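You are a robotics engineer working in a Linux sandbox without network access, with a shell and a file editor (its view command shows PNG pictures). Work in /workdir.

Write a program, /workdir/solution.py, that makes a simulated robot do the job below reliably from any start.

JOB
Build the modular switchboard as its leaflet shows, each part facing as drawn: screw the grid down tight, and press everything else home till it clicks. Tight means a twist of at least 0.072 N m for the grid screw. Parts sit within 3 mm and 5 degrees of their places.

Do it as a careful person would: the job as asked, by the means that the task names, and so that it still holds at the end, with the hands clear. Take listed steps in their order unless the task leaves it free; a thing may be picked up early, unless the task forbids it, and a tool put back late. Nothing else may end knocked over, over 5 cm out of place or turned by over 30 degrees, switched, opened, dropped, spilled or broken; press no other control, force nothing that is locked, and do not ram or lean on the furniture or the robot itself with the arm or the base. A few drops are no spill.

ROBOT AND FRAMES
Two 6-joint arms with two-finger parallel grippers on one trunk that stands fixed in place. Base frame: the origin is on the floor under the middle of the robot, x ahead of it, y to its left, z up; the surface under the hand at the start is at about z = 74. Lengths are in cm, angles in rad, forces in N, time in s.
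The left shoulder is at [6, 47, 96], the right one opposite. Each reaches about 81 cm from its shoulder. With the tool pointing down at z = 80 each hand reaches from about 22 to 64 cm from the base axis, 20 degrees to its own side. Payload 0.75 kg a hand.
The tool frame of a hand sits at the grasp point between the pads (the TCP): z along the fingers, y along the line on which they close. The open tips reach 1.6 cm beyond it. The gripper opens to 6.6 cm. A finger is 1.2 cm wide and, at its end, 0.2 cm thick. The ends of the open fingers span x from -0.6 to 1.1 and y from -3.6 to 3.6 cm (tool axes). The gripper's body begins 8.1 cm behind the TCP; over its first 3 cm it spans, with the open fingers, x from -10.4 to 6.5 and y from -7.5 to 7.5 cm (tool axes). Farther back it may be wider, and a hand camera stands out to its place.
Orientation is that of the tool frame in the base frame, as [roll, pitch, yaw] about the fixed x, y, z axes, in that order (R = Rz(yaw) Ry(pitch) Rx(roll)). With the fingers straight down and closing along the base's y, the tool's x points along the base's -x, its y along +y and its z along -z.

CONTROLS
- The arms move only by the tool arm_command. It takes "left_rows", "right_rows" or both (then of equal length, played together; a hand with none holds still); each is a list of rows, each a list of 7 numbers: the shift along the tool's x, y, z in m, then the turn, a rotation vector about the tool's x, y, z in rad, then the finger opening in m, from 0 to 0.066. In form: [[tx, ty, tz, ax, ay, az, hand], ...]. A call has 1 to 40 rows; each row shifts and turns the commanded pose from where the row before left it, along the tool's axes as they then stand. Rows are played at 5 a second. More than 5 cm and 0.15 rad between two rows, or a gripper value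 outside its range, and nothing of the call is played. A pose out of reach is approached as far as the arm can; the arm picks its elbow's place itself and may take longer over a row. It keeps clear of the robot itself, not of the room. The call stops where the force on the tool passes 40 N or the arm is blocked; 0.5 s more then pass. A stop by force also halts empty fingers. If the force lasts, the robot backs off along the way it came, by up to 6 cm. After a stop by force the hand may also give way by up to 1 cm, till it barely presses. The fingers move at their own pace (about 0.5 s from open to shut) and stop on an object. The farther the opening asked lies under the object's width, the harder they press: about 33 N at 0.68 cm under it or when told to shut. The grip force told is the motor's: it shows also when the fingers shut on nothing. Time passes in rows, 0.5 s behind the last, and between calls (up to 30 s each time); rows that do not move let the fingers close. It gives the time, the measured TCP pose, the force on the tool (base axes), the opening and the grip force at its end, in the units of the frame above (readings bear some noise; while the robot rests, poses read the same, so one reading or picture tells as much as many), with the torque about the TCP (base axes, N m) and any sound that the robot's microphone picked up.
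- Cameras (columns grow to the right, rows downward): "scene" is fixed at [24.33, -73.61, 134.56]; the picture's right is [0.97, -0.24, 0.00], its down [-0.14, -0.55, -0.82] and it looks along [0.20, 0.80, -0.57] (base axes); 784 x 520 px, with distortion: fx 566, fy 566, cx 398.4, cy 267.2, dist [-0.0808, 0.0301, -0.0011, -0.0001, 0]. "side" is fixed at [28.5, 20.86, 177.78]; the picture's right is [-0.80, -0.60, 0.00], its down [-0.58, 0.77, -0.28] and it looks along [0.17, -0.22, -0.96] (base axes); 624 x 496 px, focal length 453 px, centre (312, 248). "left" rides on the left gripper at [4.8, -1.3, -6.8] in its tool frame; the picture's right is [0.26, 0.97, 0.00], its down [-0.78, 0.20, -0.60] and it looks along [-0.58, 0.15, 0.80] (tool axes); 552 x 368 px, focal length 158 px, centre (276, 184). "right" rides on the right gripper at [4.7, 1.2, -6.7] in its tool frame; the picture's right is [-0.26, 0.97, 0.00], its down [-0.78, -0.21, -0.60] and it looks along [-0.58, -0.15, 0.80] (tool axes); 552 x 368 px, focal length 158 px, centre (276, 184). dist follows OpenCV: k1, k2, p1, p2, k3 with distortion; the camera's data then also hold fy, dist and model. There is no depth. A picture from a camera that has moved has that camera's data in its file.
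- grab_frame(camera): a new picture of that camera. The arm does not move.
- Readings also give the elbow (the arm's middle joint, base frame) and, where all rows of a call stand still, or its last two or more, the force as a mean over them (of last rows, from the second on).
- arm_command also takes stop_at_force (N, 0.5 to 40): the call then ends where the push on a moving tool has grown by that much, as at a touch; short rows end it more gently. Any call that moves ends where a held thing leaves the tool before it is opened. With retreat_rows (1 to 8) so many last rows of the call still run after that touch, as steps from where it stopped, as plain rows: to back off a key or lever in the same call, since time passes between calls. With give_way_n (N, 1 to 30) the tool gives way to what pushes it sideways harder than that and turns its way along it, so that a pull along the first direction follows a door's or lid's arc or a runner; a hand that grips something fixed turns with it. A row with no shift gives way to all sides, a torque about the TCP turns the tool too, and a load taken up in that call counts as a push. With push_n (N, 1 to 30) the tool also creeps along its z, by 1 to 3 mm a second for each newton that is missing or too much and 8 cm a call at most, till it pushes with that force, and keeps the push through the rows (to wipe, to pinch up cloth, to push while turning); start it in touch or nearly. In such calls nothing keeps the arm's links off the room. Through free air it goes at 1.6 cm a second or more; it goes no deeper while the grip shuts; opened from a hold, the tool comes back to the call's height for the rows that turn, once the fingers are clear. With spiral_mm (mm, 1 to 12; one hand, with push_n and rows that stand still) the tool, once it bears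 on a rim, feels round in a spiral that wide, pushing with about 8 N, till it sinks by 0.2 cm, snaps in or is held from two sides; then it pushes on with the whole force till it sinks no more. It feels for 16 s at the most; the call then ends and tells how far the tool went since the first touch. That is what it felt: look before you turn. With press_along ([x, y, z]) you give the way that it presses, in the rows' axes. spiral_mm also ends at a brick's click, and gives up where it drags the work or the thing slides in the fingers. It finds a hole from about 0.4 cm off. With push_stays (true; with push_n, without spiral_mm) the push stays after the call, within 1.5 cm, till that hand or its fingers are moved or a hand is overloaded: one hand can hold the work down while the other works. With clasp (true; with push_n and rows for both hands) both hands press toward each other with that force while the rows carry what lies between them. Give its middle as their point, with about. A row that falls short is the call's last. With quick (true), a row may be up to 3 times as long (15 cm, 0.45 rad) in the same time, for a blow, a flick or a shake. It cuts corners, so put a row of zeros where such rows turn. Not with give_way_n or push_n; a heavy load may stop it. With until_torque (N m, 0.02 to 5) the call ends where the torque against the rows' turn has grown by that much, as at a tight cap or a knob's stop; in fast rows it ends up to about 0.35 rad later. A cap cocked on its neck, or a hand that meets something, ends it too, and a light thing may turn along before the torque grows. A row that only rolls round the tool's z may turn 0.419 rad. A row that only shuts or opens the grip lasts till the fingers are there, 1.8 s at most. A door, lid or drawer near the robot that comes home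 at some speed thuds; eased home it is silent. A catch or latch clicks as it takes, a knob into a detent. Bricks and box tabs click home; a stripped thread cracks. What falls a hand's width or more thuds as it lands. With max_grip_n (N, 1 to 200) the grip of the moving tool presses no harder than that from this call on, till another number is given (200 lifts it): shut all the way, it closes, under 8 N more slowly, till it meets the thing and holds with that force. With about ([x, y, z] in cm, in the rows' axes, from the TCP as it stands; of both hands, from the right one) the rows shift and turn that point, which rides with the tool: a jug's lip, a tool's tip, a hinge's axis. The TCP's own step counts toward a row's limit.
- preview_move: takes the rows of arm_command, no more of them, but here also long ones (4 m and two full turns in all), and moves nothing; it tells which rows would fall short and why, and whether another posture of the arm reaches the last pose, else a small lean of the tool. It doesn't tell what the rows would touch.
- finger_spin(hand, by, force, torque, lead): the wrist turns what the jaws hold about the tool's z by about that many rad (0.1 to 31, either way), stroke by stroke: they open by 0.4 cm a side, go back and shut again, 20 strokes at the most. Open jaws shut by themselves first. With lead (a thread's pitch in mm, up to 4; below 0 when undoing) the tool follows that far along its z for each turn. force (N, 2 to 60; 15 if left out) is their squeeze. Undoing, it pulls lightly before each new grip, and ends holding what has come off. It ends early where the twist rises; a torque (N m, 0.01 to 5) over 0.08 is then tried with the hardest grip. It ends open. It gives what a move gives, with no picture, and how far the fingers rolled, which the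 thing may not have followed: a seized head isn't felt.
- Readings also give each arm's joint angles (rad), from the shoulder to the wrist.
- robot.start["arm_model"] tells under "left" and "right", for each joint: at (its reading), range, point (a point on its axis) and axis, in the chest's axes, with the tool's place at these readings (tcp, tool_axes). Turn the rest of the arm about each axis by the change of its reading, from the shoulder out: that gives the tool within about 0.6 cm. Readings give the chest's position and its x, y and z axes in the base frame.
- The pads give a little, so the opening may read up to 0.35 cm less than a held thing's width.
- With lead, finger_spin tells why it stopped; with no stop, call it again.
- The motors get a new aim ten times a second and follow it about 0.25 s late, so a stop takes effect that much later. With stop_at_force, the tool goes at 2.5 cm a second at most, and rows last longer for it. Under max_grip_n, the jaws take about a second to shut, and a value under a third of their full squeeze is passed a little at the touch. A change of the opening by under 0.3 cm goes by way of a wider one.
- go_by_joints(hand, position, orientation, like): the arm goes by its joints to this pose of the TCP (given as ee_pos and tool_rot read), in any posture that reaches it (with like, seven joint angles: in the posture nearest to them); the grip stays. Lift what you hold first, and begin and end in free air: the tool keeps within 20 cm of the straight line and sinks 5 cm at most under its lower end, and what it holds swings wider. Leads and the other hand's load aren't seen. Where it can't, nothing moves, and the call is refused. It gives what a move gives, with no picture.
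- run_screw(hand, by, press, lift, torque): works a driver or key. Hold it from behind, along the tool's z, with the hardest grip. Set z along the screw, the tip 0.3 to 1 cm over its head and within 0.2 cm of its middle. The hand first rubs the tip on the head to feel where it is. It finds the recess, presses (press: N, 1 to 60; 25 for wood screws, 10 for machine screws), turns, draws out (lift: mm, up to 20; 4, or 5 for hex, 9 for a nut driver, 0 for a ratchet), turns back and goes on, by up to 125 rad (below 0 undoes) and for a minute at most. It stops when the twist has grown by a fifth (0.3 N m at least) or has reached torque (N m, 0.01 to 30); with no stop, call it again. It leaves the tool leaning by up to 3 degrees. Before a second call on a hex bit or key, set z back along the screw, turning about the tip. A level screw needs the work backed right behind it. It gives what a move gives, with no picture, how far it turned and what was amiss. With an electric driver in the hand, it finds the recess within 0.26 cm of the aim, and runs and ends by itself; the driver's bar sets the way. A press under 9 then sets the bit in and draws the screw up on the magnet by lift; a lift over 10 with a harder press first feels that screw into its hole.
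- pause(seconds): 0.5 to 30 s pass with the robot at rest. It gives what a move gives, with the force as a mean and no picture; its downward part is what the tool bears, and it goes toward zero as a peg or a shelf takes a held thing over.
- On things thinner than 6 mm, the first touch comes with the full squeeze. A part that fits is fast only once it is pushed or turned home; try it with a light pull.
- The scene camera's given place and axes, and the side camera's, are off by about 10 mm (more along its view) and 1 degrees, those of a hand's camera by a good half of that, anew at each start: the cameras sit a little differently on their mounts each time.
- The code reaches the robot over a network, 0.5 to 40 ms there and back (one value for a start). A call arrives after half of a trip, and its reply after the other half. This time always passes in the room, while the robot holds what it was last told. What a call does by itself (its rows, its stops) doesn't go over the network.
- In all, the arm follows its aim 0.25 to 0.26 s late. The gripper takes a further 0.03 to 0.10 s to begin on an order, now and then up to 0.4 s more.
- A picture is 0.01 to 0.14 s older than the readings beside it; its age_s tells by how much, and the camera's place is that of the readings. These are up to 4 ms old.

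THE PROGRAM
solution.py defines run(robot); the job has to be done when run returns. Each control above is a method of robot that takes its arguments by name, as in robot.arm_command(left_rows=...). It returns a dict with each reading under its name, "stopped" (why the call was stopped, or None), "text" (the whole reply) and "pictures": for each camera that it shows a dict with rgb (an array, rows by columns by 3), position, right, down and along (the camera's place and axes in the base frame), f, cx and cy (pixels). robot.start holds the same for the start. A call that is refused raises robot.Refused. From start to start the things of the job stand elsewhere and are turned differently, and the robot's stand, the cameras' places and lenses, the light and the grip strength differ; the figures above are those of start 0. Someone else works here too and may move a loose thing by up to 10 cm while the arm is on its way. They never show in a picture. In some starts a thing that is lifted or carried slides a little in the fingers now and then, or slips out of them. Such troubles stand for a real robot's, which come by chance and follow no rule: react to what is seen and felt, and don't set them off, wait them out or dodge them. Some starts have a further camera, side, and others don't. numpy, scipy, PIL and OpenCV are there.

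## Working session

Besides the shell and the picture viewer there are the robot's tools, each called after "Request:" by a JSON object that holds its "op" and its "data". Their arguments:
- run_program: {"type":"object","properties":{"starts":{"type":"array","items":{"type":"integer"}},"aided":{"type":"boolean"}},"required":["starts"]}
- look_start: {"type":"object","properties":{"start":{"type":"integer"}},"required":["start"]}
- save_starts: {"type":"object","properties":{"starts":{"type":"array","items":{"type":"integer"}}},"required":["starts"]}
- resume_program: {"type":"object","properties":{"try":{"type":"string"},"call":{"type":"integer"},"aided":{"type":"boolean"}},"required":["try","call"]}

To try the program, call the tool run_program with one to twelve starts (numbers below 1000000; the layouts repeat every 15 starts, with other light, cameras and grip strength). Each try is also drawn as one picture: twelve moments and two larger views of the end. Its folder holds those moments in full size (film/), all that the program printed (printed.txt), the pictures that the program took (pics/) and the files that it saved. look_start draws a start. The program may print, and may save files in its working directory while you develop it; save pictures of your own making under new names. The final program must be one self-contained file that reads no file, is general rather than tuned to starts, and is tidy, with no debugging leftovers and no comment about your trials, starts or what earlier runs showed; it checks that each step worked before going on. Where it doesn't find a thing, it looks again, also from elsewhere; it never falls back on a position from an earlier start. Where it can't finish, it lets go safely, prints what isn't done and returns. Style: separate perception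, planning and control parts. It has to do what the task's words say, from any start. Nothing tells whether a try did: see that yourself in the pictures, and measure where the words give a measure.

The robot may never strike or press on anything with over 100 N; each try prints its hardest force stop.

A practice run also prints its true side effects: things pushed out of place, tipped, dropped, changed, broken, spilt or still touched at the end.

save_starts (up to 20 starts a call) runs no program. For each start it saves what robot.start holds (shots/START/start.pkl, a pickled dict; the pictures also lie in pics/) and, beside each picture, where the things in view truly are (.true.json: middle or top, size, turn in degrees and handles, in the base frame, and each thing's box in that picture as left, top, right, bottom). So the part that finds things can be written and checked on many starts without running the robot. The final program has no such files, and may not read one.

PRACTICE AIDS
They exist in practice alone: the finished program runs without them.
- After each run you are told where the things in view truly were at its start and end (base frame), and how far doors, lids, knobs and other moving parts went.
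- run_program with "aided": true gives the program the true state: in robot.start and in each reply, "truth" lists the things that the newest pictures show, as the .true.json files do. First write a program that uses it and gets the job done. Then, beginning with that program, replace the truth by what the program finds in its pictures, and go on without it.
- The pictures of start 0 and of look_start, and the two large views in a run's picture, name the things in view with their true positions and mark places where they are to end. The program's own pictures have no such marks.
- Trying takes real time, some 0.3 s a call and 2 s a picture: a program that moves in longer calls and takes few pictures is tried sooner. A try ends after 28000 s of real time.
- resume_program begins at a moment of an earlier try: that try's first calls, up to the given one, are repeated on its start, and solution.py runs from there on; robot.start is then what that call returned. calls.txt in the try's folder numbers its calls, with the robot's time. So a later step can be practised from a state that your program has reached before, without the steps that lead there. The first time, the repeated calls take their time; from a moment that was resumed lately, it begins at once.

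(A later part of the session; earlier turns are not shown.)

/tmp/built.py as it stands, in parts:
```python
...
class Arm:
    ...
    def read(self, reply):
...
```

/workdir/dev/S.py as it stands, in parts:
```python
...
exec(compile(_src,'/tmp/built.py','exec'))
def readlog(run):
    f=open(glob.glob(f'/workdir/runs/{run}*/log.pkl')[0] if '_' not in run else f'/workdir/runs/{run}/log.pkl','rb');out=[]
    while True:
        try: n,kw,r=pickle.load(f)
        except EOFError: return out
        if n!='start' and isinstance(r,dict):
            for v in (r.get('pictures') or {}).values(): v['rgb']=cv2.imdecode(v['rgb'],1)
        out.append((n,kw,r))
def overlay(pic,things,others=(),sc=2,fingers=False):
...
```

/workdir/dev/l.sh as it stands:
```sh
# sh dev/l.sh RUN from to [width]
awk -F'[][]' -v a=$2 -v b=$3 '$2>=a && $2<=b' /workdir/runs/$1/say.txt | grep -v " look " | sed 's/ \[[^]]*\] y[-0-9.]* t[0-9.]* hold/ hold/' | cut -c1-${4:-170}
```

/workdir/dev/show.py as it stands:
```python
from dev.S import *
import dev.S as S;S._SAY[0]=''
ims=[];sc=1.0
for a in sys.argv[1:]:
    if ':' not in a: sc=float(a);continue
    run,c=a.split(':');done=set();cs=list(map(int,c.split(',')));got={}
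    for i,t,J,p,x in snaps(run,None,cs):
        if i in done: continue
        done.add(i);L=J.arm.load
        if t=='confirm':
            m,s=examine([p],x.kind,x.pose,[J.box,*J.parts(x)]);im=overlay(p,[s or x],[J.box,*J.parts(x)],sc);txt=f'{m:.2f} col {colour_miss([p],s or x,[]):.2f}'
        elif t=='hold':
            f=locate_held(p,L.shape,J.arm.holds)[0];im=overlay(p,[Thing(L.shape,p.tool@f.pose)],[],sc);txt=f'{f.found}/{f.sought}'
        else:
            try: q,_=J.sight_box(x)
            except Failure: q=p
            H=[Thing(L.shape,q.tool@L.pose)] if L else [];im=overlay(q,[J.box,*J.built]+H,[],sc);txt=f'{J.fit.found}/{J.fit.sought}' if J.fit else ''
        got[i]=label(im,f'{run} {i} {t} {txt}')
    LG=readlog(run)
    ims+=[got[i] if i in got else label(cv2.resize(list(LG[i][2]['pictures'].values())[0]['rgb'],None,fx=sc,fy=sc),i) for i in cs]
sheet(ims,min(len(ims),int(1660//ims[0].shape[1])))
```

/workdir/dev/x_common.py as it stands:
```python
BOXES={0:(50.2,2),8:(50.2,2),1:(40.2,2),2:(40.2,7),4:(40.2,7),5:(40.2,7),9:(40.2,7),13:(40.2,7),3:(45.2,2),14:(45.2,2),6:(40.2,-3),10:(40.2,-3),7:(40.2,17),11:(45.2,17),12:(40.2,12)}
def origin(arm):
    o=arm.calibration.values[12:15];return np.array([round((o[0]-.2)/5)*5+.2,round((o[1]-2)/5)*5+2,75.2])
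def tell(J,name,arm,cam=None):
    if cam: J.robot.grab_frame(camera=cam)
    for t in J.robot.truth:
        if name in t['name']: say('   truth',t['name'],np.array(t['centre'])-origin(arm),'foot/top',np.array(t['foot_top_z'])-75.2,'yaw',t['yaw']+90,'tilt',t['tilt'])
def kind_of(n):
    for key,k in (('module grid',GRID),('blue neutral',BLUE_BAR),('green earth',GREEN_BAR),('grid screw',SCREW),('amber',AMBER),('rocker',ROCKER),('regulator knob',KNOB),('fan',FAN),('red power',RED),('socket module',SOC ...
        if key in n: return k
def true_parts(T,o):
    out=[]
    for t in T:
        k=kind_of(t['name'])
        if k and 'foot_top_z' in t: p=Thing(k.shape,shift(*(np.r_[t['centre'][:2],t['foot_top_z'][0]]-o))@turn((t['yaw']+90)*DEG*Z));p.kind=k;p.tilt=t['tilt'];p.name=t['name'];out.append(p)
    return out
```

View /workdir/v/a.png

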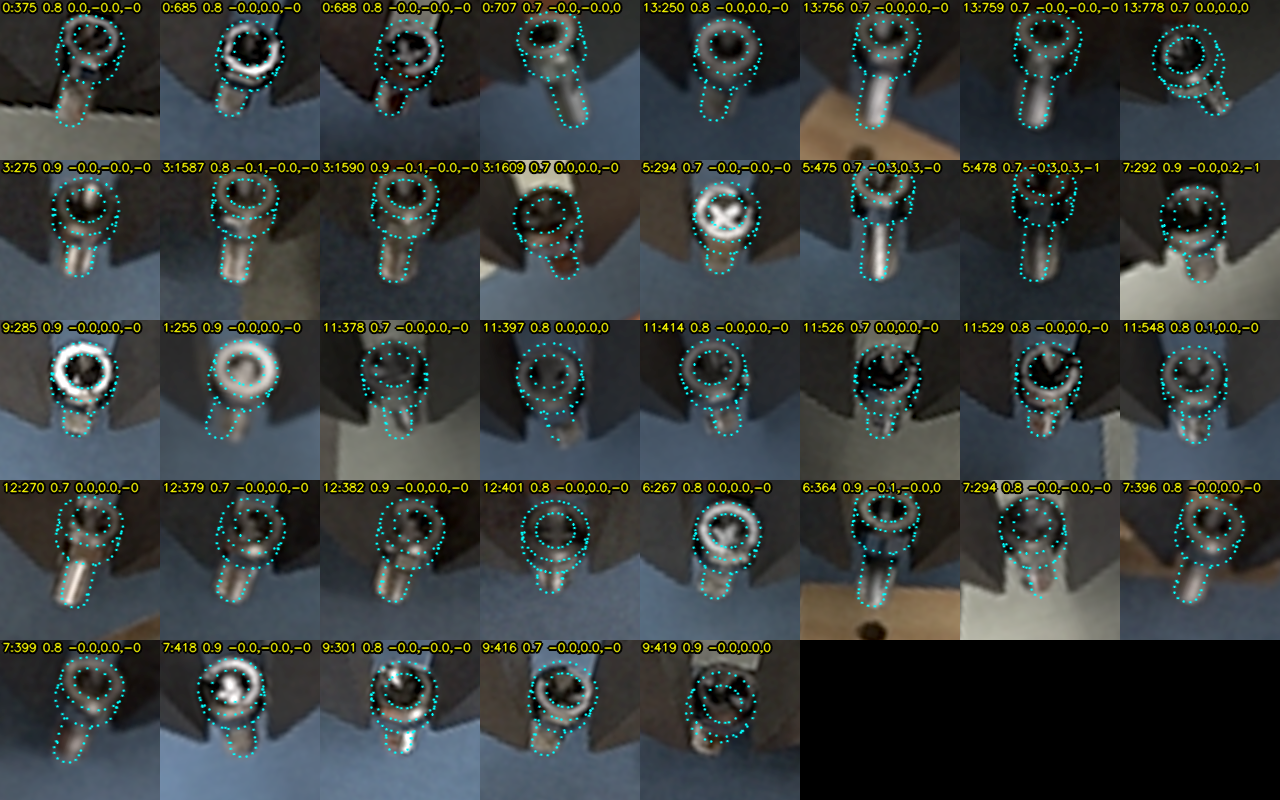

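```bash
cd /workdir && sed -i "s/    run,c=a.split(':');done=set();cs=list(map(int,c.split(',')));got={}/    run,c=a.split(':');done=set();names=[l.split()[-1] for l in open(f'\/workdir\/runs\/{run}\/calls.txt')];LG=readlog(run,False);cs=[next(j for j in range(i,len(LG)) if LG[j][0]=='grab_frame') for i in map(int,c.split(','))];got={}/" dev/show.py && python3 - <<'EOF'
s=open('/workdir/dev/S.py').read()
s=s.replace("def readlog(run):","""class Lazy(dict):
    def __getitem__(s,k):
        v=dict.__getitem__(s,k)
        return cv2.imdecode(v,1) if k=='rgb' and v.ndim<3 else v
def readlog(run,_=None):""")
s=s.replace("            for v in (r.get('pictures') or {}).values(): v['rgb']=cv2.imdecode(v['rgb'],1)\n","            if r.get('pictures'): r['pictures']={k:Lazy(v) for k,v in r['pictures'].items()}\n")
open('/workdir/dev/S.py','w').write(s)
open('/workdir/dev/tr.py','w').write('''from dev.S import *
run,name,a,b=sys.argv[1:5];LG=readlog(run);o=np.r_[BOXES[int(run.split('start')[1])%15],75.2];last=None
for i in range(int(a),min(int(b),len(LG))):
    r=LG[i][2]
    if isinstance(r,dict) and r.get('truth'):
        s=' | '.join(f"{np.array(t['centre'])-o} z{np.array(t.get('foot_top_z',[75.2]))-75.2} y{t['yaw']+90:.0f} t{t.get('tilt')}" for t in r['truth'] if name in t['name'])
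        if s and s!=last: print(i,' '.join(s.split()));last=s
''')
EOF
python3 -m dev.show 1 057_start46:166,199 057_start50:1190,1194; python3 -m dev.tr 057_start46 'blue neu' 150 170; python3 -m dev.tr 057_start50 cover 1170 1250; sh dev/l.sh 057_start50 1160 1200
```

```text
150 [ 12. -20.5 0.7] z[0. 1.4] y0 t0
151 [ 12.1 -20.4 0.8] z[0. 1.6] y0 t1
152 [ 12.1 -20.5 2.3] z[1.5 3. ] y1 t1
154 [ 9. -11.9 0.7] z[0. 1.4] y181 t180
1170 [11.6 27. 2.5] z[2.2 2.9] y0 t0
1182 [11.7 27. 2.6] z[2.2 2.9] y0 t0
1183 [11.6 27. 4. ] z[3.6 4.4] y0 t0
1185 [3.3 8.1 6.1] z[3.8 8.3] y1 t9
1186 [3.3 8.1 6. ] z[3.3 8.7] y1 t11
[1163] align 2.62 0.02 <-2 1 1|0.1 0.3 -0.2> box 363 391 hold 68 76 <0 -2 1|0.3 0.1 0.1> -0.01
[1164] lower 1.5 <-3 7 143|0.2 -0.1 -0.2> [1.3 -1.9 1.7]
[1165] lower 0.1 <-6 14 3|0.3 0.1 0.0> [-2.7 2.7 2.6]
[1166] ! w 4.37 heard: snap
[1166] push <-0 11 -9|0.2 0.1 0.1> [-1.1 3.7 11.6]
[1170] offset [(35, 37), (31, 37), (29, 42), (23, 43), (31, 65), (34, 67)] <-3 4 5|-0.8 -0.1 0.1>
[1170] SEAT 19 fit the cover plate call 1169 t 1605.7
[1170] PLAN cover plate [11.61 27.04 2.25] y0.0 t0.3 left 4.63 True tool [11.62 27.37 4.18] y90.0 t0.3 [0.08 0.41 7.55] y90.2 t0.0
[1173] bearing 305 325 [0.03 0.15 5. ] y-0.2 t0.2
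[1176] confirm cover plate 1.1 <2 -13 3|-0.2 -0.1 0.2> 0.0
[1179] confirm cover plate 1.1 <3 2 4|0.0 -0.1 -0.1> 0.0
[1181] at <0 0 -1|-0.1 0.0 0.3> [-5.9 1.8 1. ]
[1184] held 153 153 <-1 -0 3|-0.0 -0.1 0.2> w 1.96
[1185] ! w 0.0 heard: thud stopped in row 18 (left hand): the held thing left the tool
[1185] FAILURE the arm was stopped on its way
```

View /workdir/v/a.png

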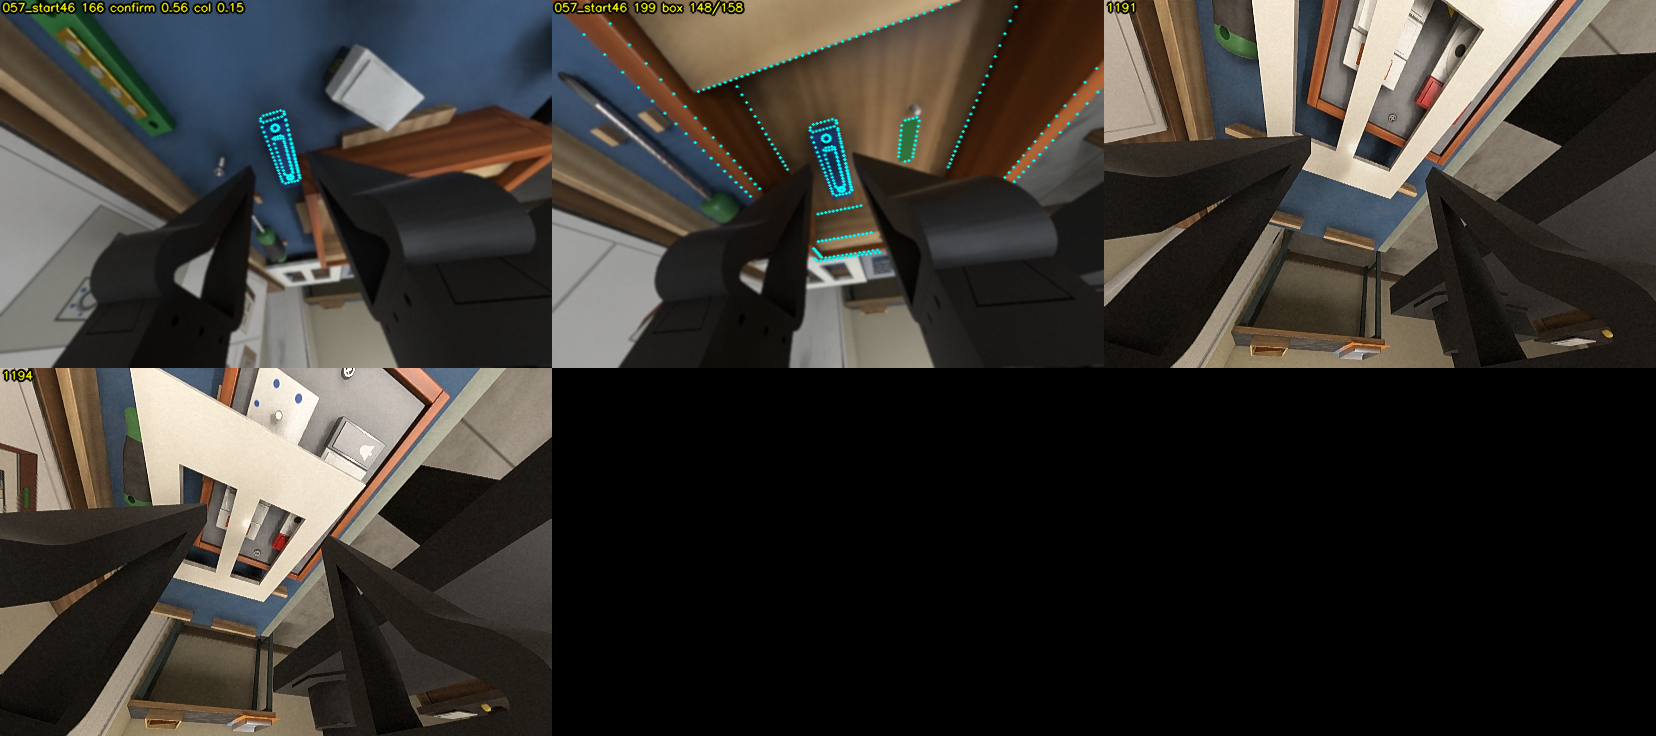

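```bash
cd /workdir && sh dev/l.sh 057_start48 515 1040 130 | grep -v " turn \|confirm\|friction" | awk '!/ tip /||++n%3==0' | head -50; python3 -m dev.tr 057_start48 screwdr 1025 1060; echo; sh dev/l.sh 057_start58 425 470 150 | head -14;  python3 -m dev.tr 057_start58 'grid screw' 435 470 | tail -3; sh dev/l.sh 057_start56 495 562 150 | head -20
```

```text
[515] proud 0.0 [0.03 0.08 0.01]
[517] SEAT 6 tighten a grid screw call 517 t 763.9
[517] PLAN driver -6.93 [15.28 -9.64 0.69] [[-0.94 0. -0.34] [17.72 0. 6.91]] [0.52 1.08 0.8 0.23 0.9 1.94]
[525] at <1 4 51|0.0 0.0 -0.3> [-16. 11.3 9. ]
[525] lost screwdriver [15.18 -9.55 0.71] y12.8 t86.4
[525] FAILURE something keeps the hand from the screwdriver
[672] spotted [14.96 -9.59 1.02] y-1.0 t87.7 0.73 0.84
[672] found screwdriver [15.23 -9.6 0.95] y-0.5 t87.9 0.0
[672] PLAN driver -7.45 [15.23 -9.6 0.95] [[-0.94 0. -0.34] [17.72 0. 6.91]] [0.5 1.12 0.71 0.27 1. 1.93]
[681] at <13 9 40|0.0 -0.3 0.1> [-14. 8.7 5.7]
[681] lost screwdriver [15.18 -9.57 0.91] y13.4 t86.9
[681] FAILURE something keeps the hand from the screwdriver
[699] spotted [15.18 -11.72 0.67] y-0.1 t86.6 0.7 1.0
[699] found screwdriver [15.21 -9.83 0.71] y-0.7 t86.8 0.0
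[699] PLAN driver -7.59 [15.21 -9.83 0.71] [[-0.98 0. -0.17] [18.56 0. 3.79]] [0.59 1.09 0.77 -0.06 0.92 2.15]
[709] at <8 8 66|0.1 0.0 -0.4> [-7.2 4.4 14.7]
[709] lost screwdriver [15.22 -9.62 0.68] y9.8 t86.1
[709] FAILURE something keeps the hand from the screwdriver
[730] spotted [14.88 -11.82 0.67] y-1.1 t86.4 0.75 0.9
[730] found screwdriver [14.97 -9.76 0.76] y-1.8 t87.3 0.0
[730] PLAN driver -6.8 [14.97 -9.76 0.76] [[-0.94 0. -0.34] [17.72 0. 6.91]] [0.51 1.1 0.75 0.25 0.93 1.9 ]
[740] at <3 -2 46|-0.1 -0.2 -0.2> [-12.7 7.7 8.7]
[740] lost screwdriver [15.01 -9.56 0.7 ] y12.5 t86.2
[740] FAILURE something keeps the hand from the screwdriver
[761] spotted [14.87 -11.81 0.71] y-1.2 t86.5 0.71 0.97
[761] found screwdriver [14.98 -9.78 0.8 ] y-1.8 t87.4 0.0
[761] PLAN driver -6.49 [14.98 -9.78 0.8 ] [[-0.94 0. -0.34] [17.72 0. 6.91]] [0.51 1.1 0.76 0.25 0.93 1.9 ]
[771] at <6 -10 55|-0.2 0.0 -0.1> [0.6 0.3 11. ]
[771] lost screwdriver [14.91 -9.58 0.77] y10.9 t86.6
[771] FAILURE something keeps the hand from the screwdriver
[789] spotted [14.74 -11.23 0.73] y-2.9 t87.7 0.71 0.95
[789] found screwdriver [15. -9.85 0.61] y-1.5 t86.3 0.0
[789] PLAN driver -8.02 [15. -9.85 0.61] [[-0.98 0. -0.17] [18.56 0. 3.79]] [0.59 1.09 0.77 -0.06 0.93 2.14]
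[799] at <9 -25 68|-0.2 -0.5 -0.4> [-0.2 -0.5 13.4]
[799] lost screwdriver [14.97 -9.62 0.57] y9.2 t85.8
[799] FAILURE something keeps the hand from the screwdriver
[817] spotted [15.04 -9.69 0.53] y-1.6 t86.6 0.8 0.92
[817] found screwdriver [14.93 -9.74 0.23] y-1.9 t84.4 0.0
[817] PLAN driver -9.7 [14.93 -9.74 0.23] [[-0.98 0. -0.17] [18.56 0. 3.79]] [0.61 1.07 0.81 -0.14 0.88 2.17]
[827] at <18 5 22|-0.2 -0.3 0.3> [-8.5 6.4 2.7]
[830] held 55 74 <25 7 14|-0.5 -0.5 0.3> w 2.9
[837] set down <3 1 -11|0.0 -0.0 0.1> [2.8 -0.3 -2.1]
[839] PLAN driver -19.98 [-4. 13.13 2.95] [[-1. 0. 0. ] [15.84 0. 0.38]] [0.37 0.45 1.98 0.16 0.69 1.86]
[847] at <0 -6 1|-0.2 -0.1 -0.1> [2.1 -0.2 1.2]
[850] held 59 76 <-2 -4 5|-0.3 -0.4 -0.1> w 3.15
[862] head [0. -9. 5.] 55 78 [array([9., -5., 8.]), array([-8., -12., 10.])]
[883] tip 0.84 0.8 <-10 8 -17|-0.1 0.8 0.0> [-0.12 0.06 0.63] 0.95 150 157
[944] SEAT 7 tighten a grid screw call 944 t 1537.3
[956] head [0.01 9.01 4.97] 44 65 [array([6., -8., 12.]), array([-11., -14., 9.])]
[963] tip 0.84 3.2 <7 16 3|0.4 -0.7 -0.0> [0.1 0.17 3.25] 0.93 243 251

[425] lower 0.8 <-2 17 136|0.5 -0.3 0.2> [-4.6 -7. 5.4]
[429] lower 0.8 <7 19 131|0.6 -0.3 0.2> [-0.2 -1. 4.3]
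[433] lower 0.8 <8 17 129|0.6 -0.3 0.1> [-3.9 -8.1 4.2]
[437] ! w 0.0 stopped in row 5 (right hand): the held thing left the tool
[437] FAILURE the arm was stopped on its way
[452] spotted [-3.52 -0.22 4.83] y-88.4 t80.9 1.02 0.17
[458] spotted [-3.45 3.79 5.21] y-89.6 t80.4 0.99 0.19
[469] spotted [3.45 4.59 4.29] y88.7 t80.9 0.76 0.75
[469] found grid screw [3.54 4.58 4.27] y87.6 t81.1 0.0
[469] FAILURE no hand can take the grid screw where it lies
[470] FAILURE no hand can take the grid screw where it lies
436 [0.3 9.2 5.7] z[4.7 6.7] y143 t35 | [ 0. -9.1 4.1] z[3.2 5. ] y-69 t0
437 [3.1 4.3 1.7] z[0.7 2.7] y89 t131 | [ 0. -9.1 4.1] z[3.2 5. ] y-69 t0
438 [2.1 3.7 0.9] z[0.2 1.7] y12 t80 | [ 0. -9.1 4.1] z[3.2 5. ] y-69 t0
[497] confirm grid screw 0.87 <-8 5 -0|-0.0 -0.0 0.0> 0.0
[499] at <-9 11 -18|0.3 0.1 -0.0> [-3.7 9.8 1.9]
[502] held 38 45 <-2 10 -3|-3.8 0.1 -0.1> w 0.78
[506] turned -0.06 -0.02 [-0.25 9.11 8.33] y3.9 t36.5 [0.16 9.02 5.54] y-0.7 t0.2
[506] FAILURE the grid screw has shifted in the fingers
[520] set down <24 -60 99|-1.0 -1.3 -0.6> [0.3 -1.6 11.6]
[522] PLAN grid screw [-6.1 -15.5 0. ] y0.0 t0.0 left 3.03 True tool [-6.05 -15.58 2.88] y-60.0 t12.0 [0.1 9. 6.53] y-0.0 t12.0
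[525] confirm grid screw 0.0
[525] lost grid screw [-6.1 -15.5 0. ] y0.0 t0.0
[525] FAILURE the grid screw is not where it was
[538] spotted [-15.22 -9.83 -1.2 ] y0.0 t0.0 0.73 0.39
[550] spotted [6.76 -8.62 4.87] y-0.5 t80.1 0.71 0.56
[562] spotted [-12.07 -12.17 0.22] y179.4 t84.9 0.81 0.8
[562] found grid screw [-12.48 -12.15 0.19] y175.4 t87.2 0.0
[562] FAILURE no hand can take the grid screw where it lies
```

```bash
cd /workdir && sh dev/l.sh 057_start48 985 1040 150 | grep -v "friction" | head -24; python3 -m dev.tr 057_start48 driver 990 1060 | tail -5; python3 -m dev.tr 057_start48 driver 515 527; echo; sh dev/l.sh 057_start58 368 424 150 | grep -v "confirm"| awk '!/align/||++n<5' | head -30; python3 -m dev.tr 057_start58 'grid screw' 380 436 | cut -c1-60 | awk 'NR%4==1'; python3 -m dev.show 0.75 057_start48:523,1005,1040 057_start58:386,406 057_start56:515
```

```text
[1005] FAILURE the screwdriver's tip is not to be seen
[1018] set down <-1 -4 -8|-0.1 -0.3 -0.2> [5.2 -2.2 -4.6]
[1020] PLAN driver -19.98 [-4. 13.13 2.95] [[-1. 0. 0. ] [15.84 0. 0.38]] [0.37 0.45 1.98 0.16 0.69 1.86]
[1023] confirm screwdriver 1.0 <-1 -5 -7|-0.8 0.7 -1.2> 0.0
[1026] confirm screwdriver 1.0 <-3 -0 -7|0.1 -0.1 0.1> 0.0
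[1028] at <1 -1 0|0.0 0.1 -0.1> [-4.6 1.5 0.9]
[1031] held 58 76 <-0 -5 8|-0.2 -0.4 -0.1> w 3.15
[1032] ! w 0.0 stopped in row 11 (left hand): the held thing left the tool
[1032] FAILURE the arm was stopped on its way

[368] proud 0.0 [0.08 0.01 0.02]
[370] SEAT 5 fit the grid screw call 370 t 497.5
[370] PLAN grid screw [15.7 -28.71 0.51] y0.0 t0.0 right 11.36 True tool [15.7 -29.5 3.28] y90.0 t42.0 [-0.39 8.32 6.42] y60.0 t42.0
[378] at <6 2 6|0.1 -0.0 0.1> [8.5 0.9 -3. ]
[381] held 38 45 <-3 10 -2|-4.2 0.1 -0.1> w 0.75
[385] align 2.4 0.5 <-5 16 199|1.7 2.5 0.0> box 260 289 hold 35 45 <-4 -0 -2|0.1 -0.1 -0.0> 0.03
[390] align 2.4 0.1 <10 10 26|0.3 -0.3 -0.0> box 289 327 hold 35 45 <-4 -0 -2|0.1 -0.1 -0.0> 0.03
[391] align 1.82 0.24 <13 16 98|0.4 -0.3 -0.0> box 292 326 hold 35 45 <-4 -0 -2|0.1 -0.1 -0.0> 0.03
[395] align 1.82 0.03 <-3 -3 -13|-0.0 0.3 -0.0> box 286 326 hold 35 45 <-4 -0 -2|0.1 -0.1 -0.0> 0.03
[396] lower 0.8 <2 11 131|0.1 -0.2 0.2> [-2.8 -4.9 5.7]
[405] lower 0.9 <5 8 118|0.3 -0.1 -0.0> [1.7 1.8 5.4]
[413] lower 0.8 <25 35 142|1.0 -0.6 -0.0> [1.5 1.5 3.9]
[417] lower 0.8 <12 13 141|0.5 -0.5 0.0> [-2.3 -4.6 5.9]
[421] lower 0.8 <13 22 142|0.6 -0.4 0.3> [-5.3 -8.3 4.1]
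380 [ 15.5 -28.8 2.8] z[1.9 3.7] y178 t1 | [-0.1 -9.1 4.1] z
386 [0. 9.2 6.3] z[5.3 7.2] y148 t2 | [-0.1 -9.1 4.1] z[3.2 
390 [0.2 9.3 6.7] z[5.7 7.6] y148 t2 | [-0.1 -9.1 4.1] z[3.2
396 [0.2 9.4 5.5] z[4.5 6.5] y148 t11 | [-0.1 -9.1 4.1] z[3.
402 [0.2 9.3 6.6] z[5.6 7.6] y148 t11 | [ 0. -9.1 4.1] z[3.2
406 [1. 9.6 6.5] z[5.5 7.5] y148 t11 | [ 0. -9.1 4.1] z[3.2 
411 [0.5 9.7 5.9] z[5. 6.9] y147 t12 | [ 0. -9.1 4.1] z[3.2 
416 [0.5 9.7 5.8] z[4.8 6.7] y147 t12 | [ 0. -9.1 4.1] z[3.2
420 [0.5 9.6 5.5] z[4.5 6.5] y147 t16 | [ 0. -9.1 4.1] z[3.2
424 [0.3 9.7 5.7] z[4.7 6.8] y147 t19 | [ 0. -9.1 4.1] z[3.2
428 [0.3 9.5 5.9] z[4.9 6.9] y147 t26 | [ 0. -9.1 4.1] z[3.2
432 [0.2 9.3 5.6] z[4.6 6.7] y147 t31 | [ 0. -9.1 4.1] z[3.2
```

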